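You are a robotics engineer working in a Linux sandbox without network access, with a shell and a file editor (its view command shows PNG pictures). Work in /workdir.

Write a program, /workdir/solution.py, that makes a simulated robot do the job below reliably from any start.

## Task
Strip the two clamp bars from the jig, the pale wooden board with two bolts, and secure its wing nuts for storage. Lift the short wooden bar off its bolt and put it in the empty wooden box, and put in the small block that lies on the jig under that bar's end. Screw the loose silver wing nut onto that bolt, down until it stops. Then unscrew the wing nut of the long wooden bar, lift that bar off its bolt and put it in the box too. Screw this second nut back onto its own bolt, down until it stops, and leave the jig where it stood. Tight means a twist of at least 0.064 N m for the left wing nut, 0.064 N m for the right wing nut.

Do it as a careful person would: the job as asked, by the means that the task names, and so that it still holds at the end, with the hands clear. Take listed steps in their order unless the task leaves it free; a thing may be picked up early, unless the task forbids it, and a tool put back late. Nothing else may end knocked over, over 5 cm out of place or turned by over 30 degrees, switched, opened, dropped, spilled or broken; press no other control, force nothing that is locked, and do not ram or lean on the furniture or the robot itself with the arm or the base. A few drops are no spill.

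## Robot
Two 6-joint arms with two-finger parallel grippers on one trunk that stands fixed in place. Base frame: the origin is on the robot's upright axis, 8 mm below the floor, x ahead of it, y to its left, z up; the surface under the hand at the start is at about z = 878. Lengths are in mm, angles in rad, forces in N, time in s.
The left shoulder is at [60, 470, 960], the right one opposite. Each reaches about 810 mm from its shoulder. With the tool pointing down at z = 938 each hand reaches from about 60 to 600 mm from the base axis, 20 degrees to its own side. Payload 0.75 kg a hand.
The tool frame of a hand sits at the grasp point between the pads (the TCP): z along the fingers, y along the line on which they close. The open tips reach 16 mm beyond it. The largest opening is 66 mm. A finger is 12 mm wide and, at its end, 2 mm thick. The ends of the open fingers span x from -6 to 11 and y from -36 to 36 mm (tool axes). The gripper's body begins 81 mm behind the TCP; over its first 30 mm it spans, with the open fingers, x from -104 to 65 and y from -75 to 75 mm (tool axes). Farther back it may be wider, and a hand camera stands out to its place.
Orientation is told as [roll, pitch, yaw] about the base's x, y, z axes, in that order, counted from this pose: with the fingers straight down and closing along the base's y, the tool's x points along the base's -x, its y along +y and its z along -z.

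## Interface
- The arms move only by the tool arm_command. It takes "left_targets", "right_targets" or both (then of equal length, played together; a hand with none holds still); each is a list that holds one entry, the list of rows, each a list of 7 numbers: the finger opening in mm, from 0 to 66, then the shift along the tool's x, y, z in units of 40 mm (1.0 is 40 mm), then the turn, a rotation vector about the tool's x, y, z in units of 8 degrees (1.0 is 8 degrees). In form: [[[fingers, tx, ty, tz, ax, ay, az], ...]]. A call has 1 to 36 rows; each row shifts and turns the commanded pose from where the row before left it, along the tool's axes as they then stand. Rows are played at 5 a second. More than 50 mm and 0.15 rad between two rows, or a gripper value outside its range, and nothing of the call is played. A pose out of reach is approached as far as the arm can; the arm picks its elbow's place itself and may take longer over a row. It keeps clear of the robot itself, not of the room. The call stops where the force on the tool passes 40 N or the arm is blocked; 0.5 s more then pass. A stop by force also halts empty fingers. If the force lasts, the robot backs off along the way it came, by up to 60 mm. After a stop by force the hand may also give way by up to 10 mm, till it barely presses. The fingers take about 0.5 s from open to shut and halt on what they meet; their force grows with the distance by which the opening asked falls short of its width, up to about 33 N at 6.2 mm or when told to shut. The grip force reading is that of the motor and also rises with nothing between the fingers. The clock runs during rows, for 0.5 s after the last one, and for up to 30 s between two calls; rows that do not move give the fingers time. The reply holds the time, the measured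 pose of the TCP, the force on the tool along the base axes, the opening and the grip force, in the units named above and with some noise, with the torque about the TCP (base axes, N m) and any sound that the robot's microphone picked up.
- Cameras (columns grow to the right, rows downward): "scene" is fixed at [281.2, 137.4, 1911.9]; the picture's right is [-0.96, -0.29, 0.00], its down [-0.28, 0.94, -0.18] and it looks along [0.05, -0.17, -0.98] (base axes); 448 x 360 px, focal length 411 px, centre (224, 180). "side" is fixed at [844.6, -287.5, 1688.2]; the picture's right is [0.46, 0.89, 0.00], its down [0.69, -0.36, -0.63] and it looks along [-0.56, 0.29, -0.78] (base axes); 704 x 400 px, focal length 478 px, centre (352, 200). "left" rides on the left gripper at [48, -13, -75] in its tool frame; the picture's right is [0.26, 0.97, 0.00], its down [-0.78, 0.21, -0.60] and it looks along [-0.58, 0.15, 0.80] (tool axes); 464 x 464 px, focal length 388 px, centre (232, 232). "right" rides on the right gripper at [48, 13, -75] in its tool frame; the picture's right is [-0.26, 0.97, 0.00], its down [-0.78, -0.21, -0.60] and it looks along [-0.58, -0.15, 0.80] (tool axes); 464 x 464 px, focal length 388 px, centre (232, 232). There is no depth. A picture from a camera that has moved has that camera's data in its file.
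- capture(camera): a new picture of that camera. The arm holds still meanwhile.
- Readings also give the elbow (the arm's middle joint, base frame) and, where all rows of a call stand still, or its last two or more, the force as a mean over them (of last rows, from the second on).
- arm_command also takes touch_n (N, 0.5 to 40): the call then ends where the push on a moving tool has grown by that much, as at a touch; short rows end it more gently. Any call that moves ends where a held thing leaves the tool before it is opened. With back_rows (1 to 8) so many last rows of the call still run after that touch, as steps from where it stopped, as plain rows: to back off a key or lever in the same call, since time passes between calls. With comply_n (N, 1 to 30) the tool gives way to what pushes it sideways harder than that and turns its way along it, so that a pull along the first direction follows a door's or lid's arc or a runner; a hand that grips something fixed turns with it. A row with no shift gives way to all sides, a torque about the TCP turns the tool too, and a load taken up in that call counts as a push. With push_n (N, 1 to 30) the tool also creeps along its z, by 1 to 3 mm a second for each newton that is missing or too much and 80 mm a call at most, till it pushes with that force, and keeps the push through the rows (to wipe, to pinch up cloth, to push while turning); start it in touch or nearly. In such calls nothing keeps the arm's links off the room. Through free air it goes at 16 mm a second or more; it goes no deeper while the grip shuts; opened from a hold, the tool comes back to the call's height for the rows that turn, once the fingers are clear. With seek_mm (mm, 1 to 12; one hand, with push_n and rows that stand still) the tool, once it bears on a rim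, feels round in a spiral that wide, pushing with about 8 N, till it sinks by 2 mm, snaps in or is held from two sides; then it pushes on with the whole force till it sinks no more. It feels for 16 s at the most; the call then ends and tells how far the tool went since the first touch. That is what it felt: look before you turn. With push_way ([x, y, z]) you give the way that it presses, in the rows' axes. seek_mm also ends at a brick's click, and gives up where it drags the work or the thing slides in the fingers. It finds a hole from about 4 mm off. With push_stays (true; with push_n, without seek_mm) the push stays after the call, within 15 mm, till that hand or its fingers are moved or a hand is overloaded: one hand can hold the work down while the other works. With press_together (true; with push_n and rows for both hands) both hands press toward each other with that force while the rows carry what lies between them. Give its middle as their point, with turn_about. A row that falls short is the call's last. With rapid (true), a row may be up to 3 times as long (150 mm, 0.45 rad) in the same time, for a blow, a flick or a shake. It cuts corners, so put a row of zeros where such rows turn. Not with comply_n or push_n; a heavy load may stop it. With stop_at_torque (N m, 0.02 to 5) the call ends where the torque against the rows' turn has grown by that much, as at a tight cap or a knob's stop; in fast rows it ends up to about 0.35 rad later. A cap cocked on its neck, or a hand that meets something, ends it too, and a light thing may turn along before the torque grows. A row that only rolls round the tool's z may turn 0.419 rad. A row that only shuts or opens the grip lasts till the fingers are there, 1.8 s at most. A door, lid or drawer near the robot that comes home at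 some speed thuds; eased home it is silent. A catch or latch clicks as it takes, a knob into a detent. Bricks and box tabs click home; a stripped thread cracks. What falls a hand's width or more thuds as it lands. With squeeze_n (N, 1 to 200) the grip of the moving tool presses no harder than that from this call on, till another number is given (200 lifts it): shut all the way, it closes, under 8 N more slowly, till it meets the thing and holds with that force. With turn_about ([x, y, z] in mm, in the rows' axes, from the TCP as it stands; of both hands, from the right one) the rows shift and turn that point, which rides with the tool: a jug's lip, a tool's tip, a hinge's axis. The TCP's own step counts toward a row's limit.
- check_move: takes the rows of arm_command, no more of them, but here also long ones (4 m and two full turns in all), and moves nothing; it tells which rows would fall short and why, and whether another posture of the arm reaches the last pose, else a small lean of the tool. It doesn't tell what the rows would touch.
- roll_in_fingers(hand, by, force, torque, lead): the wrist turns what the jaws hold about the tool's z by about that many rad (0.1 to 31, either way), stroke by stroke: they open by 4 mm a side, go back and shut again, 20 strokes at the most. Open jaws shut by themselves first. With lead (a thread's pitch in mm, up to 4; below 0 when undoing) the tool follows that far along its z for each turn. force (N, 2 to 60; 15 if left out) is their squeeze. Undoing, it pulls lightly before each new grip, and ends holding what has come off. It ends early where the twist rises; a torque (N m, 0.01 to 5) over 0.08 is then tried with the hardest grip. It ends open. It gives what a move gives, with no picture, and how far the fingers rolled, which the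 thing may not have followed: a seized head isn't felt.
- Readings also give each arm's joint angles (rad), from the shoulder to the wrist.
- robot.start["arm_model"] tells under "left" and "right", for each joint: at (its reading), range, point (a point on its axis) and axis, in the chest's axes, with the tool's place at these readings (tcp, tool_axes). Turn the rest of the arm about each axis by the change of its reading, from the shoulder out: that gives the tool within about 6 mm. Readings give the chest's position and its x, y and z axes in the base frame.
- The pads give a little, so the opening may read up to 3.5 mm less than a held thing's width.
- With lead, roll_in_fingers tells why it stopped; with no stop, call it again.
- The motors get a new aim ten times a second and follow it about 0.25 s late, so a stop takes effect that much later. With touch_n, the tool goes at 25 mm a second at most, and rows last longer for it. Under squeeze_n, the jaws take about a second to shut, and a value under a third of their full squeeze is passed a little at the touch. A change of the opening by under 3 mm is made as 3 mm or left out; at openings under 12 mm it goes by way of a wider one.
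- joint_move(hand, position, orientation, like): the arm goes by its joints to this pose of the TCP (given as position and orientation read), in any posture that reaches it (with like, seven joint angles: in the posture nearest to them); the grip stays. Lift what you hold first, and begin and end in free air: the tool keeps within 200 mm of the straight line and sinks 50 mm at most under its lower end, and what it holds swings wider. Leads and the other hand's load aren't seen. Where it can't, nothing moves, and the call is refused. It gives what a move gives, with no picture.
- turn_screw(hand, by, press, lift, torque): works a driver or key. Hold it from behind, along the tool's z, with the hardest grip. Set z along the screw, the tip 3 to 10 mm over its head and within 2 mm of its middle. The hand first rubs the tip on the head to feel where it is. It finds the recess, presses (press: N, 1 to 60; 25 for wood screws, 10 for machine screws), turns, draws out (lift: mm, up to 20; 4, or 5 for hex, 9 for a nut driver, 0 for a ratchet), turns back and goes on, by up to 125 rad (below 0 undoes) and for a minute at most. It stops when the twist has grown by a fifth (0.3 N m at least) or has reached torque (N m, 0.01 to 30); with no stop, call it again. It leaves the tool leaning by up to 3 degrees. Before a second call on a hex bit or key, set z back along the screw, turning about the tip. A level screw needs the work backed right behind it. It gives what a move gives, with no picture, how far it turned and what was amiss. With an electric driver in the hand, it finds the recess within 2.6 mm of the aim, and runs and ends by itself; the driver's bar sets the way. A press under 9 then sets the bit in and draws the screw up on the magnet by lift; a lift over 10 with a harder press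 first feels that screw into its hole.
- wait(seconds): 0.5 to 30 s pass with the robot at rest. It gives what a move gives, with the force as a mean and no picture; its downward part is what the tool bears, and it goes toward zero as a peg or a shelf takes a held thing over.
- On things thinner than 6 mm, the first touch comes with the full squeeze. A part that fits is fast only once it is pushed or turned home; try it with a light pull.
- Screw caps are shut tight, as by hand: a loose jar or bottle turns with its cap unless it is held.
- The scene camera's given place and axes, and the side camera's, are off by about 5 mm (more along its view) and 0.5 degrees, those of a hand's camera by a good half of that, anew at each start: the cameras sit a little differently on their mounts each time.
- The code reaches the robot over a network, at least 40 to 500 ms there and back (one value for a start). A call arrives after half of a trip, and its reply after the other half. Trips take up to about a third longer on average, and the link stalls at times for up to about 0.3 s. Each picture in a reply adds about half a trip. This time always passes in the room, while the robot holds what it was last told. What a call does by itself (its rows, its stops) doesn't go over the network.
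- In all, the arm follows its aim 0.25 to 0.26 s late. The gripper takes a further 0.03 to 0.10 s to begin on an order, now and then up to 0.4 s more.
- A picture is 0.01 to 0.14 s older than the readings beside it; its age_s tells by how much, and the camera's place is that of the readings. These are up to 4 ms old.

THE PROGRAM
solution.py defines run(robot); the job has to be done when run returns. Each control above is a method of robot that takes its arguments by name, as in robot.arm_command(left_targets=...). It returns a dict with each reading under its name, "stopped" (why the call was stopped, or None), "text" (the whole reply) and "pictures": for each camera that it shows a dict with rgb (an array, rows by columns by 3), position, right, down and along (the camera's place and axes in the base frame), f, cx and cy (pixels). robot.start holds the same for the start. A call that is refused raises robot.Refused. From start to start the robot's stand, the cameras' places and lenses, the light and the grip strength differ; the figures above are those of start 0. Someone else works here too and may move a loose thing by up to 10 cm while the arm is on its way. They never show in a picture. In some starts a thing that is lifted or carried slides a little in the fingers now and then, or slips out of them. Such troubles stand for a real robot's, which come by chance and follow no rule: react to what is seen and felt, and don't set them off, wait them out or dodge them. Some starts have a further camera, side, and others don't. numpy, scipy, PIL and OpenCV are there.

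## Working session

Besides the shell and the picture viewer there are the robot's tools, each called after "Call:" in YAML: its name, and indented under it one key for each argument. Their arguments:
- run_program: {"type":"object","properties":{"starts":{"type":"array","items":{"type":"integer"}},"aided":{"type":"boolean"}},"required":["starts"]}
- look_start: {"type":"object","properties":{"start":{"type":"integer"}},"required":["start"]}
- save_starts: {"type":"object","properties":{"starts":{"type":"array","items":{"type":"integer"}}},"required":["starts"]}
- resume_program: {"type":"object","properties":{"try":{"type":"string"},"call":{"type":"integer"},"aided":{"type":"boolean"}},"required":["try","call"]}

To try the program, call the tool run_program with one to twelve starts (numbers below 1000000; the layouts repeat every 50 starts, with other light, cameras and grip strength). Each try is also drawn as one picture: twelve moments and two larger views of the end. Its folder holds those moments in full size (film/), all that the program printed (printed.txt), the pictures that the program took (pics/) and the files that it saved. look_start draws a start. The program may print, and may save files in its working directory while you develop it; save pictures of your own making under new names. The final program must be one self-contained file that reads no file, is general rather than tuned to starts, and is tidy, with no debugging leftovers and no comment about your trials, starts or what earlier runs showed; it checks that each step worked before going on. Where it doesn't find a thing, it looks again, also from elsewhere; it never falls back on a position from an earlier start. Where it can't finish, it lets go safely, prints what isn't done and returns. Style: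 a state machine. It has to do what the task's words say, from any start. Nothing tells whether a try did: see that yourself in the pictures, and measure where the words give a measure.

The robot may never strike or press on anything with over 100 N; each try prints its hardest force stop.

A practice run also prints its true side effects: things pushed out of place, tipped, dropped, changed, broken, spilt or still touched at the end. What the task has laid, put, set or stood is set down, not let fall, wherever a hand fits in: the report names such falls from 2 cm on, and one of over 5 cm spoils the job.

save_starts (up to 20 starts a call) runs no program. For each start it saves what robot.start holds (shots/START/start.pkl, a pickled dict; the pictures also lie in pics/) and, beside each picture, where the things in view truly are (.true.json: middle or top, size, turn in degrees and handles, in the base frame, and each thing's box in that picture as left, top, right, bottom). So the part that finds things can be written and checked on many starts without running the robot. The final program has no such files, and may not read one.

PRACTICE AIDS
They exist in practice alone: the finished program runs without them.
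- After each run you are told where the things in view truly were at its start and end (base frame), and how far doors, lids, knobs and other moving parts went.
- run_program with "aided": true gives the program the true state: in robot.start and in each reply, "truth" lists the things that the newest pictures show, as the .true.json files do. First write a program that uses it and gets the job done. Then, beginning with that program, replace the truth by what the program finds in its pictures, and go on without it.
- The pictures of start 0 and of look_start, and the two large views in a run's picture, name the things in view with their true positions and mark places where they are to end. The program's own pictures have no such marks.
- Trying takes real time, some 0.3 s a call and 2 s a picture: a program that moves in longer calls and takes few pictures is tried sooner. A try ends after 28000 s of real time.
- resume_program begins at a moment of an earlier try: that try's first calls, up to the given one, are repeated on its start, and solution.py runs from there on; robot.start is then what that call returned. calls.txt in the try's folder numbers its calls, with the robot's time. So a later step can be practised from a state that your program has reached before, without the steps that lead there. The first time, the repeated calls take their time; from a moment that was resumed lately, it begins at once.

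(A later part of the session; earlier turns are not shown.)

```bash
cd /workdir && cat src/f_move.py
```

```text
# ---------------------------------------------------------------- choosing grips

LEANS = np.arange(-40, 41, 5.0)     # degrees about the line on which the fingers close
TIP_GAP = 3.5                       # how far the fingertips stay above a thing's underside
PLAY, LEAST_PLAY = 16.0, 8.0        # how much wider than a thing the fingers open, to take it and to let it go
LANE = flat_pose(-8, 18, BOX_FLOOR, np.radians(75))     # the part of the box that is kept free for the long bar
NEVER = np.inf


def crowding(room):
    return np.where(room < 2, NEVER, 3 * np.maximum(12 - room, 0) ** 2 - 0.2 * np.minimum(room, 40))


class Grip:
    """One way to hold a thing: across one of its level axes, with the hand leaned about that axis.

    tool is the hand's pose in the thing's frame. For a toppled nut the fingertips go right down to the ground.
    """

    def __init__(self, thing, axis, sign, lean):
        self.thing, self.width, self.lean = thing, thing.size[axis], lean
        self.cost = lean ** 2 / 5
        closing = sign * np.eye(3)[axis]
        along = turn(closing * np.radians(lean)) @ -UP
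        tool = pose(rotation=np.column_stack([np.cross(closing, along), closing, along])) @ pose(-UP * (FINGERTIP - 4))
        lowest = min(apply(tool, hand_points(0)[:8]), key=lambda point: point[2])
        if thing.is_nut and thing.face:
            self.tool = pose(-lowest * (0, 1, 1)) @ tool
        else:
            self.tool = raised(tool, TIP_GAP + thing.is_nut - lowest[2])

    def costs(self, bench, arm, places, rise=20.0, play=PLAY):
        """How awkward it is for an arm to hold the thing so at each of these poses, and to rise from there."""
        tools = places @ self.tool
        able = (arm.stretch(raised(tools, rise)) < EASY_REACH + 5) & (abs(arm.roll_for(tools)) < ROLL_LIMIT - 0.5)
        costs = np.full(len(tools), NEVER)
        if able.any():
            points = apply(tools[able], hand_points(self.width + play))
            floor = np.minimum(bench.headroom(places[able, None, :3, 3]), 0) - 2
            costs[able] = np.where(bench.headroom(points) < floor, NEVER, self.cost + arm.roll_for(tools[able]) ** 2
                                   + crowding(bench.room(points, self.thing)))
        return costs


def grips_for(thing):
    axes = [0] if thing.is_nut else [axis for axis in (0, 1) if thing.size[axis] + PLAY < OPEN]
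    return sorted((Grip(thing, axis, sign, lean) for axis in axes for sign in (-1, 1) for lean in LEANS),
                  key=lambda grip: grip.cost)


def best_grips(bench, arm, offers, places):
    """For each pose the least cost and the grip for it, out of offers of grips with a cost of their own."""
    best, chosen = np.full(len(places), NEVER), np.full(len(places), None)
    for grip, extra in offers.items():
        unsettled = np.flatnonzero(best > grip.cost + extra)
        costs = grip.costs(bench, arm, places[unsettled]) + extra
        better = costs < best[unsettled]
        best[unsettled[better]], chosen[unsettled[better]] = costs[better], grip
    return best, chosen


def free_places(bench, thing):
    """Poses on the board where a thing can be set down for a while, and how cramped each is."""
    margin = 20 + thing.size[0] / 20
    xs, ys = (np.linspace(margin - half, half - margin, int(half / 7)) for half in BOARD_SIZE[:2] / 2)
    places = np.concatenate(grid(bench.jig, xs, ys, np.radians(np.arange(0, 360, 15))))
    costs = crowding(bench.room(apply(places, thing.underside), thing) - 4)
    return places[costs < NEVER], costs[costs < NEVER]


def box_places(bench, thing):
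    """Poses for a thing in the box, on its floor or else on what lies there, and how cramped each is."""
    lane, layers = bench.box @ LANE, (0.0, BLOCK_SIZE[2])
    if thing is bench.long_bar:
        steps = np.arange(-8, 8.1, 4.0)
        places = grid(lane, steps, steps, np.radians([-8, 0, 8, 172, 180, 188]), layers)
    else:
        step, twist = (14.0, 45) if thing is bench.block else (5.0, 15)
        places = grid(raised(bench.box, BOX_FLOOR), np.arange(-35, 35.1, step), np.arange(-70, 70.1, 14.0),
                      np.radians(np.arange(0, 360, twist)))
    places = np.concatenate(places)
    points = apply(places, thing.underside + UP * 6)
    room = bench.room(points, thing)
    if thing is not bench.long_bar:
        room = np.minimum(room, gap(points, lane, bench.long_bar.corners))
    costs = crowding(np.minimum(room, 12)) + 600 * (places[:, 2, 3] > lane[2, 3] + 7)
    return places[costs < NEVER], costs[costs < NEVER]


def brace_pose(bench, arm, side):
    """A pose with the shut fingers on the board's near edge, clear of a hand that turns above a bolt, if there is one."""
    tools = np.array([pose(tip, turn(UP * bearing) @ turn([0, -lean, 0]) @ TOOL_DOWN @ turn(UP * spin)) @ FROM_FINGERTIP
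                      for tip in apply(bench.jig, [(-76, -163, 0), (-70, 140, 0)])
                      for bearing in np.radians(np.arange(-90, 91, 15)) for lean in np.radians(np.arange(10, 51, 10))
                      for spin in np.radians(np.arange(0, 360, 30))])
    tools = tools[(arm.stretch(raised(tools, 70)) < EASY_REACH) & (abs(arm.roll_for(tools)) < ROLL_LIMIT - 0.5)]
    hand = hand_points(0)
    points = apply(tools, hand)
    away = np.linalg.norm(apply(inverse(bench.bolt(side)), points)[..., :2], axis=-1).min(-1) - TURNING_HAND
    room = np.minimum(bench.room(points), bench.headroom(points[:, hand[:, 2] < -20]) - 10)
    spare = np.minimum(away, room).clip(max=30) - 10 * tools[:, 2, 2]
    return tools[np.argmax(spare)] if (np.minimum(away, room) > 15).any() else None


# ---------------------------------------------------------------- fetching and carrying

CLEARANCE = 16.0
BRACE_FORCE = 12.0
NEAR_VIEW, SEARCH_VIEW = 175.0, 250.0


class Porter:
    """Finds, picks up, carries and sets down the loose things, with one hand at a time."""

    def __init__(self, robot, bench):
        self.robot, self.bench = robot, bench
        self.arms = [Arm(robot, "left"), Arm(robot, "right")]
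        self.arm = self.load = None
        self.helper = None          # the other arm, while it holds the jig down

    def use(self, arm):
        """Parks the hand that was at work, to make way for this one."""
        if self.arm not in (arm, None):
            self.travel(self.arm.parked)
        self.arm = arm

    def brace(self, side):
        """Has the other hand hold the jig down while this one works a bolt, where there is room for both."""
        helper = next(arm for arm in self.arms if arm is not self.arm)
        post = brace_pose(self.bench, helper, side)
        if self.helper is None and post is not None:
            self.helper = helper
            helper.move(raised(post, 70), 0)
            helper.move(raised(post, 15), pace=15.0)
            helper.settle(raised(post, 15), 3.0, 5.0, 2)
            helper.move(post, pace=8.0)
            helper.send([[0] * 7] * 8, push_n=BRACE_FORCE, push_way=(-helper.reading[2, :3]).tolist(), push_stays=True)

    def unbrace(self):
        helper, self.helper = self.helper, None
        if helper:
            helper.move(raised(helper.tool, 85), pace=15.0)
            helper.move(helper.parked)

    def lift_needed(self, tools):
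        """How much higher than these poses the hand and its load are clear of everything."""
        points = hand_points(self.arm.opening)
        if self.load:
            points = np.vstack([points, apply(self.load.held, self.load.underside)])
        points = apply(np.array(tools), points).reshape(-1, 3)
        lift = max(0.0, CLEARANCE - self.bench.headroom(points))
        while self.bench.room(points + UP * lift) < CLEARANCE:
            lift += 4.0
        return lift

    def go(self, target, **options):
        stopped = self.arm.move(self.arm.leaned(target, reach=EASY_REACH + 10), **options)
        self.check_load()
        if stopped and "reach" not in stopped and "left the tool" not in stopped:
            raise Setback(f"the {self.arm.side} hand was {stopped}")

    def travel(self, target):
        """Rises as far as needed, and crosses over to a pose or to the first clear place above it."""
        self.unbrace()
        arm, start = self.arm, self.arm.tool
        target = raised(target, self.lift_needed([target]))
        path = [start] + [arm.tool_at(joints) for joints in arm.path(arm.joints, arm.joints_for(target), 15.0)]
        low = [tool[2, 3] + lift for tool in path for lift in [self.lift_needed([tool])] if lift > 0]
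        level = max(low, default=-np.inf)
        if level > start[2, 3]:
            self.go(raised(start, level - start[2, 3] + 3), pace=20.0)
        self.go(raised(target, max(level - target[2, 3], 0)))
        if level > target[2, 3] + 5:
            self.go(target)

    def view(self, point, distance, bearing=None):
        self.travel(self.arm.view_pose(point, distance, bearing))
        if self.arm.opening < OPEN - 4:
            self.arm.grip(OPEN)
        return self.arm.look()

    def overview(self, camera="scene"):
        return Picture(self.robot.capture(camera=camera)["pictures"][camera])

    def nearest_arm(self, point):
        return min(self.arms, key=lambda arm: np.linalg.norm(point - arm.shoulder) - 120 * (arm is self.arm))

    def find(self, thing, centre):
        """Looks for a loose thing at a place, and then from places farther and farther around it."""
        centre = np.r_[centre[:2], self.bench.ground(centre)]
        spots = [centre + self.bench.table[:3, :3] @ (x, y, 0) for x in (0, -110, 110) for y in (0, -110, 110, -220, 220)]
        for spot in sorted(spots, key=lambda spot: np.linalg.norm(spot - centre) + 0.6 * np.linalg.norm(spot[:2])):
            self.use(self.nearest_arm(spot))
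            if self.bench.see_lying(self.view(spot, SEARCH_VIEW), thing, spot):
                if self.bench.see_again(self.view(thing.middle, NEAR_VIEW + thing.size[0] / 3), thing):
                    return
        thing.pose = None
        raise Setback(f"the {thing.name} is nowhere to be seen")

    def check_load(self):
        load = self.load
        if load:
            load.pose = self.arm.tool @ load.held
            if self.arm.opening < 9 or "left the tool" in (self.arm.reply["stopped"] or ""):
                self.arm.grip(0)
                if self.arm.opening < 9:
                    self.load = load.held = None
                    self.arm.grip(30)
                    raise Missing(load, f"the {load.name} slipped out of the hand")

    def pick(self, arm, grip):
        thing, bench = grip.thing, self.bench
        self.use(arm)
        self.travel(arm.facing(thing.middle, NEAR_VIEW + thing.size[0] / 3, (thing.pose @ grip.tool)[:3, :3]))
        if arm.opening < OPEN - 4:
            arm.grip(OPEN)
        if not bench.see_again(arm.look(), thing):
            raise Missing(thing, f"the {thing.name} is no longer where it was")
        arm.grip(grip.width + PLAY)
        self.travel(raised(thing.pose @ grip.tool, 30))
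        close = raised(thing.pose @ grip.tool, thing.size[2] + 3)
        arm.move(close, pace=15.0)
        arm.settle(close, 2.0, 4.0, 3)
        if not bench.see_again(arm.look(), thing) and thing.is_nut:
            raise Missing(thing, f"the {thing.name} is no longer where it was")
        arm.lower(thing.pose @ grip.tool)
        arm.grip(0)
        if not -4 < arm.opening - grip.width < 2:
            arm.grip(grip.width + PLAY)
            raise Missing(thing, f"the fingers did not close on the {thing.name}")
        self.load, thing.held = thing, inverse(arm.tool) @ thing.pose
        thing.held[1, 3] = 0
        if thing.bolt:
            way = bench.jig[:3, 2] * (BOLT_HEIGHT + 12 - bench.height(thing))
            self.go(pose(way) @ arm.tool, pace=5.0)
            thing.bolt = None

    def put(self, place, play=PLAY):
        """Sets the load down at a pose, and lets go of it."""
        arm, thing = self.arm, self.load
        self.travel(raised(place @ inverse(thing.held), 25))
        self.bench.see_held(arm.look(), thing, arm.tool)
        target = place @ inverse(thing.held)
        self.go(raised(target, 18), pace=15.0)
        arm.settle(raised(target, 18), 2.0, 5.0, 3)
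        self.check_load()
        arm.lower(target, 3.0)
        self.check_load()
        if (arm.tool - target)[2, 3] > 17:
            raise Setback(f"something is in the way of the {thing.name}")
        self.release(play)

    def release(self, play):
        self.arm.grip(min(self.arm.opening + play, OPEN))
        self.load.held = self.load = None

    def set_aside(self):
        """Sets the load down on a roomy part of the board that is easy to reach."""
        arm, thing = self.arm, self.load
        places = free_places(self.bench, thing)[0]
        tools = places @ inverse(thing.held)
        room = self.bench.room(apply(tools, hand_points(OPEN)[::3]), thing)
        rim = (BOARD_SIZE[:2] / 2 - abs(apply(inverse(self.bench.jig), places[:, :3, 3])[:, :2])).min(1)
        costs = (np.linalg.norm((tools - arm.tool)[:, :3, 3], axis=1) + 30 * abs(arm.roll_for(tools))
                 - 5 * np.minimum(room, 35) - 3 * np.minimum(rim, 50) + 10 * np.maximum(arm.stretch(tools) - EASY_REACH + 15, 0))
        self.put(places[np.argmin(costs)])

    def take(self, thing, wanted):
        """Gets a thing into a hand, by way of the other hand where need be.

        wanted(arm, grip) tells the cost of going on with that grip.
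        """
        bench, rise = self.bench, 60.0 if thing.bolt else 20.0
        for _ in range(3):
            grips = grips_for(thing)
            here = {arm: {grip: grip.costs(bench, arm, thing.pose[None], rise)[0] for grip in grips} for arm in self.arms}
            there = {arm: {grip: wanted(arm, grip) for grip in grips} for arm in self.arms}
            plans = [(here[arm][grip] + there[arm][grip], arm, grip, None) for arm in self.arms for grip in grips]
            if min(plan[0] for plan in plans) > 300:
                places, cramped = free_places(bench, thing)
                onward = np.min([best_grips(bench, arm, there[arm], places)[0] for arm in self.arms], axis=0)
                onward += cramped + 300 + np.linalg.norm(places[:, :3, 3] - thing.middle, axis=1) / 50
                places, onward = places[onward < NEVER], onward[onward < NEVER]
                for arm in self.arms if len(places) else []:
                    costs, chosen = best_grips(bench, arm, here[arm], places)
                    best = np.argmin(costs + onward)
                    plans.append((costs[best] + onward[best], arm, chosen[best], places[best]))
            cost, arm, grip, place = min(plans, key=lambda plan: plan[0])
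            if cost == NEVER:
                raise Missing(thing, f"no hand can get hold of the {thing.name}")
            self.pick(arm, grip)
            if place is None:
                return grip
            self.put(place)
            rise = 20.0
        raise Setback(f"the {thing.name} does not come within reach")

    def stow(self, thing):
        """Puts a thing in the box."""
        bench = self.bench

        def best_place(arm, grip, places, cramped):
            costs = grip.costs(bench, arm, places, 60.0, LEAST_PLAY) + cramped
            return (costs.min(), places[np.argmin(costs)]) if len(places) else (NEVER, None)

        choice = box_places(bench, thing)
        grip = self.take(thing, lambda arm, grip: best_place(arm, grip, *choice)[0] / 2)
        slot = inverse(bench.box) @ best_place(self.arm, grip, *choice)[1]
        for _ in range(2):
            self.travel(raised(bench.box @ slot @ grip.tool, 2 * BOX_SIZE[2]))
            if not bench.box_moved(self.overview()):
                break
        if self.arm.stretch(bench.box @ slot @ grip.tool) > FULL_REACH:
            raise Setback("the box has been moved out of this hand's reach")
        bench.see_box(self.arm.look().without([apply(thing.pose, thing.corners)]), bench.box, 15)
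        self.put(bench.box @ slot, LEAST_PLAY)
        place, picture = thing.pose, self.view(thing.middle, SEARCH_VIEW, heading(bench.box) + np.pi / 2)
        bench.see_box(picture, bench.box, 20)
        thing.pose = place
        bench.see_again(picture, thing)
        if not bench.in_box(thing):
            raise Missing(thing, f"the {thing.name} does not lie in the box")

    def stand_up(self, nut):
        """Takes a toppled nut with the hand leaned one way, and lets it settle with the hand leaned the other."""
        bench, rim = self.bench, apply(TOPPLED, (0, NUT_SIZE[1] / 2, 1))
        places, cramped = free_places(bench, nut)
        roomy = bench.over_board(places[:, :3, 3], 45)
        places = places[roomy] @ pose(rim + UP, turn([np.radians(72), 0, 0])) @ pose(-rim)

        def costs(arm, grip):
            return grip.costs(bench, arm, places) + cramped[roomy] if grip.tool[1, 2] < -0.4 else np.array([NEVER])

        grip = self.take(nut, lambda arm, grip: costs(arm, grip).min())
        self.put(places[np.argmin(costs(self.arm, grip))])
        self.find(nut, nut.middle)
        if nut.face:
            raise Setback(f"the {nut.name} fell back on its side")

    def drag_jig(self, side, shift):
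        """Pinches the top of a bolt and drags the jig by it."""
        bench, shift = self.bench, shift * (1, 1, 0)
        pinch = bench.bolt(side, BOLT_HEIGHT - (8 if bench.nuts[side].bolt else 13))
        ends = [pinch[:3, 3], pinch[:3, 3] + shift]
        arm = min(self.arms, key=lambda arm: np.linalg.norm(ends - arm.shoulder, axis=1).max())
        self.use(arm)
        far = max(ends, key=lambda end: np.linalg.norm(end - arm.shoulder))
        tool = arm.leaned(arm.upright(far) @ FROM_FINGERTIP, far, EASY_REACH - 15)
        hold = inverse(bench.jig) @ pose(ends[0] - far) @ tool
        self.travel(raised(bench.jig @ hold, 30))
        arm.grip(44)
        if not bench.see_jig(arm.look(), side, 9.0):
            raise Setback(f"the {side} bolt is not where it should be")
        arm.settle(raised(bench.jig @ hold, 12), 2.0, 4.0, 3)
        arm.lower(bench.jig @ hold)
        arm.grip(0)
        if arm.opening > 2:
            target = pose(shift) @ arm.tool
            arm.move(target, pace=4.0)
            arm.settle(target, 2.0, 5.0, 2)
            bench.place_jig(pose(shift) @ bench.jig)
        arm.grip(44)

    def swing_jig(self, angle):
        """Turns the jig about its right end, by pushing its left end along with the shut fingers."""
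        bench, arm, way = self.bench, self.arms[0], np.sign(angle)
        pivot, edge = apply(bench.jig, [(0, -150, 0), (way * BOARD_SIZE[0] / 2, 140, -BOARD_SIZE[2] + 2 - 3 * (way > 0))])
        push = -way * unit(bench.jig[:3, 0] * (1, 1, 0))
        self.use(arm)
        start, end = (arm.leaned(pose(tip, turn(UP * heading(bench.jig)) @ TOOL_DOWN) @ FROM_FINGERTIP, tip,
                                 EASY_REACH - 15)
                      for tip in (edge - 22 * push, edge + (290 * abs(angle) - 6) * push))
        self.travel(raised(start, 30))
        arm.grip(0)
        arm.settle(raised(start, 15), 3.0, 5.0, 2)
        arm.lower(start, 3.0)
        arm.move(end, pace=4.0)
        arm.move(pose(10 * (UP - push)) @ arm.tool, pace=8.0)
        bench.place_jig(pose(pivot, turn(UP * angle)) @ pose(-pivot) @ bench.jig)
```

```bash
cd /workdir && cat src/g_nuts.py src/h_job.py
```

```text
# ---------------------------------------------------------------- turning the nuts

SPIN = 2.75                 # how far the tool is turned each way at the most
WOUND = ROLL_LIMIT - np.pi / 2      # the spin near which a stroke begins
CLEAR_OF_WINGS = 50.0       # the opening for turning back
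HOLDS_TIPS = 22.0           # the least opening with both wing tips between the fingers
DEEP, SHALLOW = 15.0, 24.0  # how far beyond the TCP a nut's underside should lie; deeper in, the fingers are hollow
PRESS, HARD_PRESS = 4.0, 7.0    # how far the aim is put below a gripped nut, to keep the jig from turning
TIGHT, TWIST_NOISE = 0.064, 0.07    # N m


def bolt_stretch(arm, jig, side):
    """How far an arm must stretch to turn a nut at the top of a bolt."""
    return arm.stretch(arm.upright(apply(jig, BOLTS[side] + UP * (THREAD_TOP + 20)), axis=jig[:3, 2]))


def work_place(bench, arms, side):
    """The arm that works a bolt, and where the jig must stand for it: at home, unless that is out of reach."""
    plans = [(np.hypot(x, y) + 15 * bool(x or y) + 4 * max(bolt_stretch(arm, jig, side) - EASY_REACH - 3, 0), arm, jig)
             for x in np.arange(0, -50, -7.0) for y in np.arange(-20, 91, 10.0) for arm in arms
             for jig in [pose(bench.table[:3, :2] @ (x, y)) @ bench.home]]
    return min(plans, key=lambda plan: plan[0] + bolt_stretch(plan[1], plan[2], side) / 100)[1:]


class Turner:
    """Works one nut along one bolt, holding it by the tips of its wings."""

    def __init__(self, porter, side):
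        self.porter, self.bench, self.side = porter, porter.bench, side
        self.nut = self.bench.nuts[side]
        self.arm, self.jig_place = work_place(self.bench, porter.arms, side)
        self.sink = 1.5         # how far below its aim the hand tends to come to rest

    @property
    def height(self):
        return self.bench.height(self.nut)

    def station(self, height, spin, offset=np.zeros(3)):
        """The tool's pose along the bolt, with the point at this offset from the TCP at a height on its axis."""
        seat = self.bench.bolt(self.side, height)
        tool = self.arm.upright(seat[:3, 3], spin, seat[:3, 2]) @ pose(-offset)
        return self.arm.leaned(tool, apply(tool, UP * 12), FULL_REACH)

    def picture(self):
        """A picture from the working hand, with the fingers of the helping one masked."""
        helper = self.porter.helper
        return self.arm.look().without([apply(helper.tool, body) for body in finger_bodies(0)] if helper else [])

    def look(self, doubt=1.0):
        for _ in range(2):
            if self.bench.see_nut_on_bolt(self.picture(), self.nut, doubt):
                return
            doubt = max(doubt, 3.0)
        raise Missing(self.nut, f"the {self.nut.name} is not where it should be on its bolt")

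    def see_bolt(self):
        self.porter.check_load()
        picture = self.picture()
        if not self.bench.see_jig(picture, self.side, 9.0):
            raise Setback(f"the {self.side} bolt is not where it should be")
        return picture

    def gauge(self):
        """Sights the bolt before and after half a turn of the hand, which tells how high the hand truly is."""
        bench, mark, eyes, marks = self.bench, BOLTS[self.side] + UP * 20, [], []
        for rows in [], self.arm.roll_rows(-np.pi, self.arm.asked_opening):
            self.arm.send(rows)
            eyes.append(self.see_bolt().camera[:3, 3])
            marks.append(apply(bench.jig, mark))
        self.arm.errors[8] += np.clip((apply(bench.on_table(bench.jig), mark) - crossing(eyes, marks))[2], -6, 6)

    def approach(self):
        """Brings the open fingers down round the bolt, to just above the nut."""
        self.porter.use(self.arm)
        self.porter.travel(self.station(BOLT_HEIGHT + 35, np.pi / 2))
        self.arm.grip(CLEAR_OF_WINGS)
        self.porter.brace(self.side)
        self.gauge()
        self.porter.go(self.station(self.height + 42, self.arm.spin), pace=15.0)
        self.look(2.0)

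    @property
    def base(self):
        """Where the nut's underside lies in the tool's frame."""
        return apply(inverse(self.arm.tool), self.nut.pose[:3, 3])

    def centre(self, depth, least=DEEP, most=SHALLOW):
        """Brings the tool's axis onto the nut's, and the nut to a depth in the hand unless it is within limits."""
        arm, base = self.arm, self.base
        slant = np.linalg.norm((arm.tool - self.station(self.height + base[2], arm.spin))[:3, 2])
        if not least < base[2] < most or np.hypot(*base[:2]) > 6 or slant > 0.03:
            above = self.station(self.height + depth + self.sink + 9, arm.spin)
            arm.move(above, CLEAR_OF_WINGS, pace=15.0)
            arm.settle(above, 2.5, 5.0, 2)
            arm.lower(self.station(self.height + depth + self.sink, arm.spin))
            self.sink = np.clip(self.sink + (depth - self.base[2]) / 2, -2.0, 8.0)
        elif np.hypot(*apply(inverse(arm.tool), self.nut.middle)[:2]) > 2.0:
            arm.trim(self.nut.middle, base[2] - 8)

    def grasp(self, way):
        """Turns the open fingers back to the wings' tips, and shuts them. Tells whether they hold the tips."""
        arm = self.arm
        tips = arm.spin + heading(inverse(arm.tool) @ self.nut.pose) + np.pi / 2
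        angle = wrap(tips + way * WOUND, np.pi) - way * WOUND - arm.spin
        if abs(angle) > 0.08:
            arm.send(arm.roll_rows(angle, CLEAR_OF_WINGS))
        if not DEEP - 2.5 < self.base[2] < SHALLOW + 1 or np.hypot(*self.base[:2]) > 5:
            return False
        arm.grip(0)
        if arm.opening < HOLDS_TIPS:
            arm.grip(CLEAR_OF_WINGS)
            return False
        return True

    def let_go(self, way, start, press):
        """Opens after a turn that began at this spin, and winds back for the next."""
        arm, angle = self.arm, self.arm.spin - start
        self.nut.pose = self.nut.pose @ flat_pose(0, 0, -angle * PITCH / (2 * np.pi), -angle)
        arm.send([arm.dip_row(0 if arm.reply["stopped"] else -press, CLEAR_OF_WINGS)]
                 + (arm.roll_rows(-way * np.pi, CLEAR_OF_WINGS) if way * arm.spin > np.pi - ROLL_LIMIT else []))

    def stroke(self, way, press=PRESS, rate=0.41, most=np.pi):
        """Turns the nut by up to half a turn: down for way 1, up for way -1. Tells whether that went smoothly."""
        arm = self.arm
        if not self.grasp(way):
            return False
        start = arm.spin
        angle = way * min(most, np.pi if way * start < SPIN - np.pi else np.pi / 2 - way * start)
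        stopped = (arm.send([arm.dip_row(press, 0)])
                   or arm.send(arm.roll_rows(angle, 0, angle * PITCH / (2 * np.pi), rate)))
        smooth = not stopped and arm.opening > HOLDS_TIPS
        self.let_go(way, start, press)
        return smooth

    def run_to(self, goal, way):
        """Spins the nut along the free part of the thread, until it has passed a height."""
        heights = [self.height]
        while way * (self.height - goal) > 0:
            self.centre(20 - way)
            if self.stroke(way) and way * (self.height - goal) > PITCH / 2:
                self.stroke(way)
            self.look()
            heights.append(self.height)
            if abs(wrap(heading(self.bench.jig) - heading(self.jig_place))) > 0.35:
                raise Setback("the jig has turned with the nut")
            if len(heights) > 8 and way * (heights[-9] - self.height) < 2 * PITCH:
                raise Setback(f"the {self.nut.name} does not follow the thread")

    def feel(self, opening):
        """Turns the hand a short step clockwise, and tells the twist against it."""
        self.arm.send(self.arm.roll_rows(0.25, opening))
        return -self.arm.twist

    def tighten(self):
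        """Turns the nut on in short steps, until the twist that it takes shows that it is tight."""
        arm, twists, tight = self.arm, [], False
        idle = np.mean([self.feel(CLEAR_OF_WINGS) for _ in range(10)])
        for _ in range(12):
            self.centre(19, DEEP, 22)
            if self.grasp(1):
                start = arm.spin
                arm.send([arm.dip_row(PRESS, 0)])
                while not tight and arm.opening > HOLDS_TIPS and arm.spin < min(start + 2.9, SPIN - 0.2):
                    twists.append(self.feel(0) - idle)
                    tight = any(np.mean(twists[-count:]) > TIGHT + TWIST_NOISE / np.sqrt(count)
                                for count in range(5, len(twists) + 1))
                arm.grip(CLEAR_OF_WINGS)
                self.let_go(1, start, PRESS)
            self.look()
            if tight:
                return
        raise Setback(f"the {self.nut.name} does not come to a stop")

    def loosen(self):
        """Breaks the nut free, slowly and while pressing the jig down."""
        for _ in range(2):
            self.centre(19, DEEP, 22)
            self.stroke(-1, HARD_PRESS, 0.1, 0.7)
            self.look()

    def comes_off(self):
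        """Tries the gripped nut with a light pull. Keeps it in the hand if it is free, and else lets go of it."""
        arm, nut, down = self.arm, self.nut, self.arm.tool
        for _ in range(2):
            if (arm.tool - down)[2, 3] < 12:
                arm.move(arm.leaned(pose(self.bench.jig[:3, 2] * 17) @ down, reach=FULL_REACH), pace=5.0)
        nut.pose = arm.tool @ nut.held
        if self.bench.clear_of_bolt(self.picture(), nut):
            self.porter.load, nut.bolt = nut, None
            self.porter.check_load()
            return True
        arm.lower(down, 2.0)
        nut.pose, nut.bolt = self.bench.bolt(self.side, THREAD_TOP - 1), self.side
        self.porter.load = nut.held = None
        arm.send([[CLEAR_OF_WINGS] + [0] * 6] + arm.roll_rows(-np.sign(arm.spin) * np.pi, CLEAR_OF_WINGS))
        return False

    def take_off(self):
        """Turns the nut out of the last of the thread, and lifts it away."""
        arm, nut = self.arm, self.nut
        for _ in range(8):
            self.centre(20, 17, 23)
            if self.grasp(-1):
                nut.held = inverse(arm.tool) @ nut.pose
                arm.send(arm.roll_rows(-SPIN - arm.spin, 0))
                if self.comes_off():
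                    return
            self.look()
        raise Setback(f"the {nut.name} does not come off")

    def hover(self, spin):
        """Holds the nut a little above its bolt."""
        above = self.station(THREAD_TOP + 15, spin, self.nut.held[:3, 3])
        self.arm.move(above, pace=10.0)
        self.arm.settle(above, 2.0, 4.0, 3)

    def line_up(self):
        """Brings the held nut onto the bolt's axis, just above its top."""
        arm, nut = self.arm, self.nut
        for _ in range(2):
            seen = self.bench.see_held(self.see_bolt(), nut, arm.tool)
            if not seen or np.hypot(*nut.held[:2, 2]) > 0.1 or abs(nut.held[0, 3]) > 3:
                raise Setback(f"the {nut.name} sits askew in the hand")
            arm.lower(self.station(THREAD_TOP + 6, -SPIN, nut.held[:3, 3]), 0.5)

    def put_on(self):
        """Fetches the loose nut, sets it on the bolt and starts it on the thread."""
        arm, nut, porter = self.arm, self.nut, self.porter
        porter.take(nut, lambda hand, grip: 0.0 if hand is arm and grip.lean == 0 else NEVER)
        porter.travel(self.station(THREAD_TOP + 20, np.pi - SPIN, nut.held[:3, 3]))
        porter.brace(self.side)
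        self.hover(np.pi - SPIN)
        self.gauge()
        for _ in range(3):
            self.line_up()
            arm.lower(self.station(THREAD_TOP - 1, -SPIN, nut.held[:3, 3]), 5.0)
            arm.send([arm.dip_row(2, 0)] + arm.roll_rows(SPIN - arm.spin, 0, 1.2, 0.3))
            if not self.comes_off():
                return self.look()
            self.hover(-SPIN)
        raise Setback(f"the {nut.name} does not take the thread")

# ---------------------------------------------------------------- the job

TABLE_HEIGHT = 872.0        # roughly; the pictures tell it better
TRIES = 8


class State(Enum):
    SURVEY = "find the jig, the bars and the box"
    STOW_SHORT_BAR = "put the short bar in the box"
    STOW_BLOCK = "put the block in the box"
    SCREW_RIGHT_NUT = "screw the loose nut down"
    FREE_LEFT_NUT = "unscrew the long bar's nut"
    STOW_LONG_BAR = "put the long bar in the box"
    SCREW_LEFT_NUT = "screw the second nut back down"
    RESTORE_JIG = "leave the jig where it stood"
    DONE = "done"

    @property
    def following(self):
        return list(State)[list(State).index(self) + 1]


class Job:
    """The state machine. A state's action returns once its step is seen to have worked, or raises a Setback."""

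    def __init__(self, robot):
        self.robot = robot
        self.bench = bench = Bench()
        self.porter = Porter(robot, bench)
        self.cameras = cycle(name for name in ("scene", "side", "left") if name in robot.start["pictures"])
        self.actions = {
            State.SURVEY: self.survey,
            State.STOW_SHORT_BAR: lambda: self.stow(bench.short_bar),
            State.STOW_BLOCK: lambda: self.stow(bench.block),
            State.SCREW_RIGHT_NUT: lambda: self.screw_down("right"),
            State.FREE_LEFT_NUT: lambda: self.unscrew("left"),
            State.STOW_LONG_BAR: lambda: self.stow(bench.long_bar),
            State.SCREW_LEFT_NUT: lambda: self.screw_down("left"),
            State.RESTORE_JIG: self.restore_jig,
        }

    def run(self):
        state, setbacks = State.SURVEY, Counter()
        while state is not State.DONE and setbacks[state] < TRIES:
            if self.attempt(self.actions[state], state.value):
                state = state.following
            else:
                setbacks[state] += 1
        self.attempt(lambda: self.porter.use(None), "clear the hands")
        while state is not State.DONE:
            print("not done:", state.value)
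            state = state.following

    def attempt(self, action, purpose):
        """Sets down whatever a hand still holds, and then acts. Tells whether that worked."""
        try:
            if self.porter.load:
                self.porter.set_aside()
            action()
        except (Setback, self.robot.Refused) as trouble:
            print(f"setback while trying to {purpose}: {trouble}")
            if isinstance(trouble, Missing):
                trouble.thing.missing = True
            return False
        return True

    def survey(self):
        bench, porter = self.bench, self.porter
        for arm in porter.arms:
            arm.move(arm.parked)
        picture = porter.overview(next(self.cameras))
        jig = bench.find_board(picture, TABLE_HEIGHT)
        if jig is None:
            raise Setback("the jig is not to be seen")
        bench.table = flat_pose(*jig[:2, 3], jig[2, 3] - BOARD_ON_TABLE[2, 3], heading(jig))
        bench.home = bench.jig = jig = bench.on_table(jig)
        boxes = bench.find_box(picture)
        for arm in porter.arms[::-1]:
            porter.use(arm)
            for point, distance, slant in ((0, 0, 0), 420, 0.0), ((-10, -80, 0), 270, 0.3):
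                picture = porter.view(apply(jig, point), distance, heading(jig) - arm.mirror * slant)
                if not (arm.calibrate_mount(picture) and arm.calibrate_joints(picture, JIG_SHAPE, jig)):
                    raise Setback(f"the {arm.side} hand does not see the jig")
            if arm.side == "right" and not any(self.see_box(box) for box in boxes):
                raise Setback("the box is not to be seen")
        if not all(bench.see_on_bolt(picture, bar) for bar in (bench.long_bar, bench.short_bar)):
            raise Setback("the bars are not to be seen on their bolts")
        bench.box_from_above = bench.box
        for fit in bench.box_near(porter.overview(), bench.box, 20)[:1]:
            bench.box_from_above = fit.pose
        ends = apply(bench.short_bar.pose, [(-30, 0, 0), (30, 0, 0)])
        bench.block.pose = bench.resting(ends[[np.argmax(ends[:, 2] - bench.ground(ends))]], 0.0)[0]
        bench.nuts["left"].bolt, bench.nuts["left"].pose = "left", bench.bolt("left", THREAD_END)
        bench.block.missing = bench.nuts["right"].missing = True

    def see_box(self, guess):
        self.porter.use(self.porter.arms[1])
        picture = self.porter.view(apply(guess, (0, -40, 60)), 340, heading(self.bench.table) + np.pi / 2)
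        return self.bench.see_box(picture, guess, 25) or self.bench.see_box(picture, guess, 110)

    def check_jig(self, side):
        bench, porter = self.bench, self.porter
        point = bench.bolt(side)[:3, 3]
        porter.use(porter.nearest_arm(point))
        for distance, reach in (270, 24), (400, 60), (430, 111):
            if bench.see_jig(porter.view(point, distance, heading(bench.jig) - porter.arm.mirror * 0.3), side, reach):
                return
        raise Setback("the jig is not where it was")

    def locate(self, thing):
        """Looks for a thing that is missing, first on its bolt."""
        bench, porter = self.bench, self.porter
        if thing.missing and thing.home_bolt and thing.pose is not None:
            point = bench.bolt(thing.home_bolt, THREAD_END)[:3, 3]
            picture = porter.view(point, NEAR_VIEW + thing.size[0] / 2)
            thing.missing = not (bench.see_jig(picture, thing.home_bolt, 9.0) and bench.see_on_bolt(picture, thing))
        if thing.missing:
            thing.bolt = None
            porter.find(thing, bench.bolt("right")[:3, 3] if thing.pose is None else thing.middle)
            thing.missing = False

    def bring_jig(self, goal, side, shift, angle):
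        """Sees to it that a bolt stands where it does with the jig at a pose, and that the jig is turned so."""
        bench = self.bench
        for attempt in range(7):
            self.check_jig(side)
            miss = step_between(bench.bolt(side), goal @ pose(BOLTS[side]))
            leeway = 1.0 if attempt < 4 else 2.0
            if abs(miss[5]) > angle * leeway and abs(miss[5]) * 150 > np.hypot(*miss[:2]):
                self.porter.swing_jig(np.clip(miss[5], -0.25, 0.25))
            elif np.hypot(*miss[:2]) > shift * leeway:
                self.porter.drag_jig(side, miss[:3])
            else:
                return
        raise Setback("the jig does not stay where it is slid")

    def set_up(self, side):
        """Has the jig stand where a hand can work this bolt."""
        self.bench.box_moved(self.porter.overview())
        turner = Turner(self.porter, side)
        far = bolt_stretch(turner.arm, self.bench.jig, side) > EASY_REACH + 10
        self.bring_jig(turner.jig_place, side, 6.0 if far else 20.0, 0.25)
        return turner

    def stow(self, thing):
        self.set_up(thing.home_bolt or "right")
        self.locate(thing)
        if not self.bench.in_box(thing):
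            self.porter.stow(thing)

    def screw_down(self, side):
        turner, nut = self.set_up(side), self.bench.nuts[side]
        self.locate(nut)
        if nut.face:
            self.porter.stand_up(nut)
        if nut.bolt:
            turner.approach()
        else:
            turner.put_on()
        turner.run_to(THREAD_END + 2, 1)
        turner.tighten()

    def unscrew(self, side):
        turner, nut = self.set_up(side), self.bench.nuts[side]
        self.locate(nut)
        if nut.bolt:
            turner.approach()
            turner.loosen()
            turner.run_to(THREAD_TOP - 1, -1)
            turner.take_off()
            self.porter.set_aside()

    def restore_jig(self):
        self.bring_jig(self.bench.home, "left", 7.0, 0.05)


def run(robot):
    Job(robot).run()
```

```bash
cd /workdir && cat dev/dbg.py dev/hx.py dev/n1.py dev/ed.py dev/plan.py dev/br.py; cat mkx.sh s.sh o2.sh; ls; ls runs 2>/dev/null | tail -3
```

```text
# ---- debug wrappers round the real job
TN={'short bar':'short hold-down bar','long bar':'long hold-down bar','block':'heel block','right wing nut':'right wing nut','left wing nut':'left wing nut'}
KIND={'short bar':'short','long bar':'long','block':'block'}
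def hook(cls,name,after=None,before=None):
    f=getattr(cls,name)
    def g(*a,**k):
        if before: before(*a,**k)
        r=f(*a,**k)
        if after: after(r,*a,**k)
        return r
    setattr(cls,name,g)
T0=time.time()
def T(): return f'{SPY.n}/{SPY.t:.0f}'
def jigT():
    Q=TRUTH['small parts jig']; y=np.radians(Q['yaw']+90); y=wrap(y,np.pi); R=turn(UP*y)@BOARD_ON_TABLE[:3,:3]; return pose(np.array(Q['centre'])-R@[0,0,18.],R)
def err(b,th):
    if not TRUTH or TN[th.name] not in TRUTH or th.pose is None: return ''
    t=TRUTH[TN[th.name]]; d=apply(WORLD[0],th.middle)-t['centre']; return f"e{d[0]:.0f},{d[1]:.0f},{d[2]:.0f} t{t['tilt']}"
WORLD=[np.eye(4)]
def kp(P,tag,b,*ths): return keep(P,tag,(b.jig,'jig'),*[(t.pose,KIND.get(t.name,'nut')+'1'*t.face) for t in ths])
def a_cal(r,arm,P,so,J):
    if TRUTH: WORLD[0]=jigT()@inverse(J)
    print('cal',keep(P,'cal',(J,'jig')),arm.side,r,np.degrees(arm.errors[:6]),arm.errors[6:])
hook(Arm,'calibrate_joints',a_cal)
for _n in('see_on_bolt','see_again','see_lying'):
    hook(Bench,_n,lambda r,b,P,th,*a,_n=_n:print(' ',kp(P,_n,b,th),_n[4:],th.name,'' if r else 'NO',sw(),err(b,th)))
FITS=[None]
hook(Fit,'polish',lambda r,*a,**k:FITS.__setitem__(0,r))
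hook(Bench,'see_held',lambda r,b,P,th,tool:print(' ',kp(P,'held',b,th),'held','' if r else 'NO',fs(FITS[0]),th.held[:3,3],f'{np.degrees(th.held[0,2]):.0f}',err(b,th)))
hook(Bench,'see_box',lambda r,b,P,g,reach:print(' ',keep(P,'box',(b.box if r else g,'box')),'box','' if r else 'NO',sw(),apply(WORLD[0]@b.box,(0,0,30))-TRUTH['kit box']['centre'] if r and TRUTH else ''))
def a_jig(r,b,P,side,reach=0.,through=None):
    if through is None: print(' ',kp(P,'jig',b),'jig','' if r else 'NO',sw(),drift(b),jigd())
hook(Bench,'see_jig',a_jig)
def drift(b): d=step_between(b.home,b.jig); return f'({d[0]:.0f},{d[1]:.0f},{d[2]:.1f} y{np.degrees(d[5]):.0f})'
hook(Bench,'clear_of_bolt',lambda r,b,P,n:print(' ',keep(P,'stays',(FITS[0].pose@pose(-BOLTS[n.home_bolt]-UP*BOLT_HEIGHT),'jig'),(n.pose,'nut')),'free',r,fs(FITS[0]),f'{(FITS[0].pose-FITS[0].guess)[2,3]+4:.1f} nut {b.height(n):.1f}',nutT(n),jigd()))
hook(Turner,'gauge',lambda r,t:print('   gauge',f"{t.arm.errors[8]-NL['e8']:.1f}"),lambda t:NL.update(e8=t.arm.errors[8]))
hook(Porter,'brace',lambda r,p,s:print(T(),'brace',p.helper and (p.helper.side,p.helper.force,apply(inverse(p.bench.jig)@p.helper.tool,(3,0,16))),jigd()))
def nutT(n):
    if not TRUTH: return ''
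    N,Q=TRUTH[n.name],TRUTH['small parts jig']; return f"T{apply(inverse(jigT()),N['centre'])[2]-8:.0f} r{int(N['yaw']-Q['yaw'])%360} t{N['tilt']}"
NL=dict(k=0,ev='',all=False,h=0)
hook(Arm,'lower',before=lambda *a,**k:NL.update(ev=NL['ev']+'L')); hook(Arm,'trim',before=lambda *a,**k:NL.update(ev=NL['ev']+'t'))
def a_nut(r,b,P,n,doubt=1.):
    NL['k']+=1; s=sw(); h=b.height(n); a=JOB.porter.arm
    if not r or NL['k']%16==0 or h>52.5 or h<28.3 or NL['all'] or abs(h-NL['h'])>2.5 or abs(heading(b.jig)-NL['y'])>.05:
        print(' ',kp(P,'nut',b,n),T(),'' if r else 'NO '+s,f"h{NL['h']:.1f}>{h:.1f}",nutT(n),apply(inverse(a.tool),n.pose[:3,3]),NL['ev'][-8:],jigd() or drift(b)); NL['ev']=''
hook(Bench,'see_nut_on_bolt',a_nut,lambda b,P,n,d=1.:NL.update(h=b.height(n),y=heading(b.jig)))
hook(Porter,'pick',lambda r,p,arm,g:print(T(),'picked',g.thing.name,arm.side[0],g.lean,arm.opening,g.thing.held[:3,3],jigd()))
def b_rel(p,play):
    th=p.load; t=TRUTH.get(TN[th.name],{}); NL['z']=t.get('centre',[0,0,0])[2]; NL['th']=th
def a_rel(r,p,play):
    th=NL['th']; t=TRUTH.get(TN[th.name],{}); print(T(),'released; fell',NL['z']-t.get('centre',[0,0,0])[2],f'believed {p.bench.headroom(apply(th.pose,th.underside)):.1f}',err(p.bench,th),jigd())
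hook(Porter,'release',a_rel,b_rel)
for _n in('stow','screw_down','unscrew','restore_jig'):
    hook(Job,_n,before=lambda j,x=None,_n=_n:print('==',T(),f'real {time.time()-T0:.0f} cpu {time.process_time():.0f}',_n,getattr(x,'name',x)))
hook(Porter,'drag_jig',lambda r,p,s,d:print(T(),'dragged',p.arm.side[0],s[0],d[:2].round(),jigd()))
hook(Porter,'swing_jig',lambda r,p,a:print(T(),'swung',f'{np.degrees(a):.0f}',jigd()))
hook(Porter,'stand_up',before=lambda p,n:print(T(),'stand up'))
def a_send(r,a,rows,**k):
    if 'trail' in NL: NL['trail'].append(f'{a.opening:.0f}:{jigd()[4:]}' if jigd()!=NL.get('jd') else '.'); NL['jd']=jigd()
hook(Arm,'send',a_send)
TRACE=[]
import sys
def a_trace(r,a,rows,**k):
    f=sys._getframe(2); st=[]
    while f: st.append(f.f_code.co_name); f=f.f_back
    b=JOB.bench; TRACE.append(dict(n=SPY.n,t=SPY.t,st=[x for x in st[::-1] if x not in('g','<lambda>')][-6:],side=a.side,rows=np.array(rows),q=a.joints,tool=a.tool,slack=a.slack.copy(),f=a.force,tw=a.twist,o=a.opening,jig=b.jig,things={t.name:t.pose for t in b.things},truth={k:TRUTH.get(k) for k in list(TN.values())+['small parts jig','kit box']},stretch=a.stretch(a.tool)))
hook(Arm,'send',a_trace)
_dump=dump
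def dump(): _dump(); pickle.dump(TRACE,open('trace.pkl','wb'))
hook(Turner,'stroke',lambda r,t,*a:r or print('   rough stroke',T(),f'{t.height:.1f}'))
TW=[]
hook(Turner,'feel',lambda r,t,o:TW.append(f'{100*r:.0f}'))
hook(Turner,'tighten',lambda r,t:print('   TIGHT',T(),nutT(t.nut),f'h{t.height:.1f}',' '.join(TW[:10]),'|',len(TW)-10,' '.join(TW[-12:])),lambda t:TW.clear())
def a_bm(r,b,P):
    s=sw(); e=apply(WORLD[0]@b.box,(0,0,30))-TRUTH['kit box']['centre'] if TRUTH else np.zeros(3)
    if r or np.linalg.norm(e)>16: print(' ',keep(P,'moved',(b.box_from_above,'box')),'BOX MOVED',r,s,e)
hook(Bench,'box_moved',a_bm,lambda *a:SW.clear())
def main(robot):
    global JOB
    JOB=Job(robot); JOB.run(); print('END',T(),jigd())

# ---- dev helpers
import pickle, time, traceback, builtins
np.set_printoptions(suppress=True,linewidth=200,precision=1)
LOG=[]
TRUTH={}
_out=open('out.txt','w')
def print(*a): builtins.print(*a,file=_out,flush=True)
class Spy:
    def __init__(s,r): s.r=r; s.start=r.start; s.Refused=r.Refused; s.n=0; s.t=0; s.note(r.start); s.first=dict(TRUTH); globals()['SPY']=s
    def note(s,rep):
        s.t=rep.get('t',s.t)
        for t in rep.get('truth',[]):
            if 'centre' in t and (t['name']!='heel block' or 'heel block' not in TRUTH and t['size'][0]==36 or 'heel block' in TRUTH and np.linalg.norm(np.subtract(t['centre'],TRUTH['heel block']['centre']))<280): TRUTH[t['name']]=t
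    def __getattr__(s,k):
        def f(**kw):
            rep=getattr(s.r,k)(**kw); s.n+=1; s.note(rep)
            ex=[l for l in rep['text'].split('\n') if not l.startswith(('left_','right_','chest','t:','left joints','right joints','stops so far'))] if k!='capture' else []
            if ex and 'torque grew' not in ex[0]: print('  !',s.n,s.t,ex)
            return rep
        return f
def tr(*names): return ' | '.join(f"{n[:7]} {TRUTH[n]['centre']} y{TRUTH[n]['yaw']:.0f} t{TRUTH[n]['tilt']}" for n in names if n in TRUTH)
def jigd():
    if not TRUTH: return ''
    Q,Q0=TRUTH['small parts jig'],SPY.first['small parts jig']; d=np.subtract(Q['centre'],Q0['centre']); return f"jig {d[0]:.0f},{d[1]:.0f},{d[2]:.0f} y{Q['yaw']-Q0['yaw']:.0f} t{Q['tilt']}"
def keep(P,tag,*items):
    LOG.append(dict(tag=f'{tag} c{SPY.n}',png=cv2.imencode('.jpg',P.rgb.astype(np.uint8),[cv2.IMWRITE_JPEG_QUALITY,95])[1],f=P.focus,camera=P.camera,cov=cv2.imencode('.png',P.covered)[1],items=[i for i in items if i[0] is not None],truth=dict(TRUTH))); return len(LOG)-1
def dump(): pickle.dump(LOG,open('log.pkl','wb'))
def fs(F): return f'm{F.merit:.2f} s{F.support:.2f} v{F.seen:.2f}'
IDS={(427, 135): 0, (412, 243): 1, (431, 151): 2, (339, 175): 3, (402, 142): 4, (404, 145): 5, (402, 138): 6, (462, 198): 7, (423, 152): 8, (423, 157): 9, (445, 187): 10, (378, 121): 11, (390, 153): 12, (388, 162): 13, (458, 142): 14, (549, 72): 15, (408, 75): 16, (388, 231): 17, (383, 88): 18, (391, 120): 19, (511, 206): 20, (380, 175): 21, (394, 172): 22, (508, 95): 23, (426, 149): 24, (376, 122): 25, (413, 98): 26, (363, 135): 27, (428, 218): 28, (389, 149): 29, (388, 236): 30, (382, 197): 31, (393, 133): 32, (397, 159): 33, (384, 176): 34, (491, 80): 35, (441, 151): 36, (382, 126): 37, (399, 91): 38, (369, 126): 39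, (416, 184): 40, (387, 146): 41, (393, 211): 42, (385, 185): 43, (414, 138): 44, (395, 138): 45, (388, 232): 46, (379, 180): 47, (392, 112): 48, (407, 120): 49}
def layout(): 
    c=SPY.first['small parts jig']['centre']; return IDS[min(IDS,key=lambda k:abs(k[0]-c[0])+abs(k[1]-c[1]))]
SW=[]
_sweep=sweep
def sweep(*a,**k):
    r=_sweep(*a,**k); SW.append(fs(r[0]) if r else '-'); return r
def sw():
    r=' ; '.join(SW); SW.clear(); return r
def run(robot):
    try: main(Spy(robot))
    except Exception: print(traceback.format_exc()[-700:])
    dump()
_main=main
def main(robot):
    global JOB
    if layout() not in (3,11,46): return _main(robot)
    JOB=j=Job(robot); j.survey(); b,p=j.bench,j.porter; n=b.nuts['right']; rnd=np.random.default_rng(layout())
    j.attempt(lambda:j.stow(b.short_bar),'x'); j.attempt(lambda:j.stow(b.block),'x')
    def fix():
        j.set_up('right'); j.locate(n)
        if n.face: p.stand_up(n)
        p.take(n,lambda a,g:0. if g.lean==0 else NEVER)
    for k in range(7):
        for a in range(4):
            if j.attempt(fix,'fix'): break
        else: break
        print('== GOT',T(),a)
        at=b.jig@flat_pose(rnd.uniform(-90,20),rnd.choice([rnd.uniform(-170,-90),rnd.uniform(30,120)]),rnd.uniform(30,70))
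        p.travel(p.arm.leaned(p.arm.upright(at[:3,3]+UP*18,rnd.uniform(-2,2)))); p.arm.grip(40); n.pose=p.arm.tool@n.held; p.load=n.held=None; n.missing=True
        robot.capture(camera='scene'); t=TRUTH[n.name]; print('== DROP',apply(inverse(jigT()),t['centre']),t['tilt'])
    print('END',T())

def sub(f,a,b,n=1):
    f=f'/workdir/src/{f}.py' if '/' not in f else '/workdir/'+f
    s=open(f).read(); assert s.count(a)>=1,(f,a); assert n==0 or s.count(a)==1,(f,a,'many'); open(f,'w').write(s.replace(a,b))
def cut(f,a,z,b):
    f=f'/workdir/src/{f}.py' if '/' not in f else '/workdir/'+f
    s=open(f).read(); i=s.index(a); j=len(s) if z is None else s.index(z,i+1); open(f,'w').write(s[:i]+b+s[j:])
from eng import *
for _f in ('d_arm','e_bench','f_move','g_nuts','h_job'): exec(open(f'/workdir/src/{_f}.py').read())
class R: pass
def setup(s):
    r=R(); r.start=start(s); T=truth(s); b=Bench(); J=jigtruth(T)
    b.table=flat_pose(J[0,3],J[1,3],J[2,3]-16.8,heading(J)); b.jig=b.home=J; b.box=b.table@pose((23.5,-330,0))
    b.short_bar.pose=J@pose((-15.9,-133.8,19.3),Rot.from_euler('xyz',[-4.3,-7.1,-30.9],degrees=True).as_matrix())@pose((0,0,-6))
    b.long_bar.pose=J@flat_pose(-8.5,-32.3,0,np.radians(-36.2)); b.block.pose=J@flat_pose(-2.6,-159.4,0,np.radians(30))
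    b.nuts['right'].pose=b.table@flat_pose(-107,-230,0,np.pi/2); b.nuts['left'].pose=b.bolt('left',27)
    for t in(b.short_bar,b.long_bar,b.nuts['left']): t.bolt=t.home_bolt
    return b,Porter(r,b)
def fake(b,P,out):
    def pick(arm,grip): P.arm=arm; P.load=grip.thing; grip.thing.held=inverse(grip.tool); grip.thing.bolt=None; out.append(f'{arm.side[0]}{grip.lean:.0f}')
    def put(pl,play=16):
        th=P.load; th.pose=pl; l=inverse(b.jig)@pl; rm=b.room(apply(pl@inverse(th.held),hand_points(35)),th); th.held=P.load=None
        if b.over_board(pl[:3,3]): out.append(f'({l[0,3]:.0f},{l[1,3]:.0f},{np.degrees(heading(l)):.0f})')
        else: out.append(f'[{rm:.0f} {b.room(apply(pl,th.underside+UP*5),th):.0f}]')
    P.pick,P.put=pick,put; P.view=P.travel=P.overview=b.box_moved=lambda *a:None; b.see_again=b.see_box=lambda *a:True; X=R(); X.without=lambda *a:0; Arm.look=lambda s:X
if __name__=='__main__':
  for s in map(int,sys.argv[1:]):
    b,P=setup(s); out=[]; t0=time.time(); fake(b,P,out)
    try:
        for th in(b.short_bar,b.block,b.nuts['right'],b.long_bar,b.nuts['left']):
            out.append('|'); t=Turner(P,th.home_bolt or 'right'); b.place_jig(t.jig_place)
            if th is b.long_bar:
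                n=P.load=t.nut; n.held=inverse(Grip(n,0,1,0).tool); n.bolt=None; P.arm=t.arm; t.arm.joints=t.arm.joints_for(t.station(90,-SPIN)); P.set_aside()
            if th.is_nut: P.take(th,lambda arm,grip:0 if arm is t.arm and grip.lean==0 else NEVER); th.pose=b.bolt(th.home_bolt,27); th.held=None
            else: P.stow(th)
    except Setback as e: out.append('FAIL '+str(e))
    print(s,' '.join(out))
from plan import *
for s in range(50):
    b,P=setup(s); out=[]
    b.short_bar.pose=b.block.pose=None
    for side in 'right','left':
        t=Turner(P,side); b.place_jig(t.jig_place); h=[a for a in P.arms if a is not t.arm][0]
        b.nuts['right'].pose=b.bolt('right',27)
        t0=time.time(); p=brace_pose(b,h,side)
        if p is None: out.append(t.arm.side[0]+'-'); continue
        pts=apply(p,hand_points(0)); away=np.linalg.norm(apply(inverse(b.bolt(side)),pts)[:,:2],axis=1).min()
        out.append(f'{t.arm.side[0]} a{away:.0f} r{b.room(pts):.0f} l{np.degrees(np.arccos(-p[2,2])):.0f} q{h.roll_for(p):.1f}' if side=='left' else t.arm.side[0]+'+')
    print(s,*out,end=' | ')
#!/bin/bash
cd /workdir; cat src/[a-z]_*[a-z].py dev/hx.py "$@" > solution.py
#!/bin/bash
# s.sh run start... : short summary
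r=$1; shift
for s in "$@"; do echo "--- $s"; grep -E "setback|TIGHT|  !|MOVED|swung|dragged|Error|stand up|END|GOT|DROP|not done${X:+|$X}" /workdir/runs/${r}_start$s/out.txt | sed -E 's/setback while trying to [^:]*: /SB /; s/  */ /g; s/; the commanded.*//; s/ \(the readings.*//; s/the held thing left the tool/LEFT/; s/the force on the tool passed its limit/FORCE/; s/(h[0-9.]+) [-0-9 ]*\| ([0-9]+) ([-0-9]+ ){6}/\1 n\2 /; s/ jig / /; s/stopped in row//' | uniq -c | sed -E 's/^ *1 //; s/^ +//' | cut -c1-${W:-110} | head -${N:-22}; done
#!/bin/bash
# o2.sh run start pattern lines width : log from the first line that matches
/workdir/o.sh $1 $2 1 2000 ${5:-150} | sed -n "/$3/,\$p" | head -${4:-30}
dev
mkx.sh
o.sh
o2.sh
out.txt
pics
runs
s.sh
shots
solution.py
src
start0
029_start3
029_start46
029_start7
```

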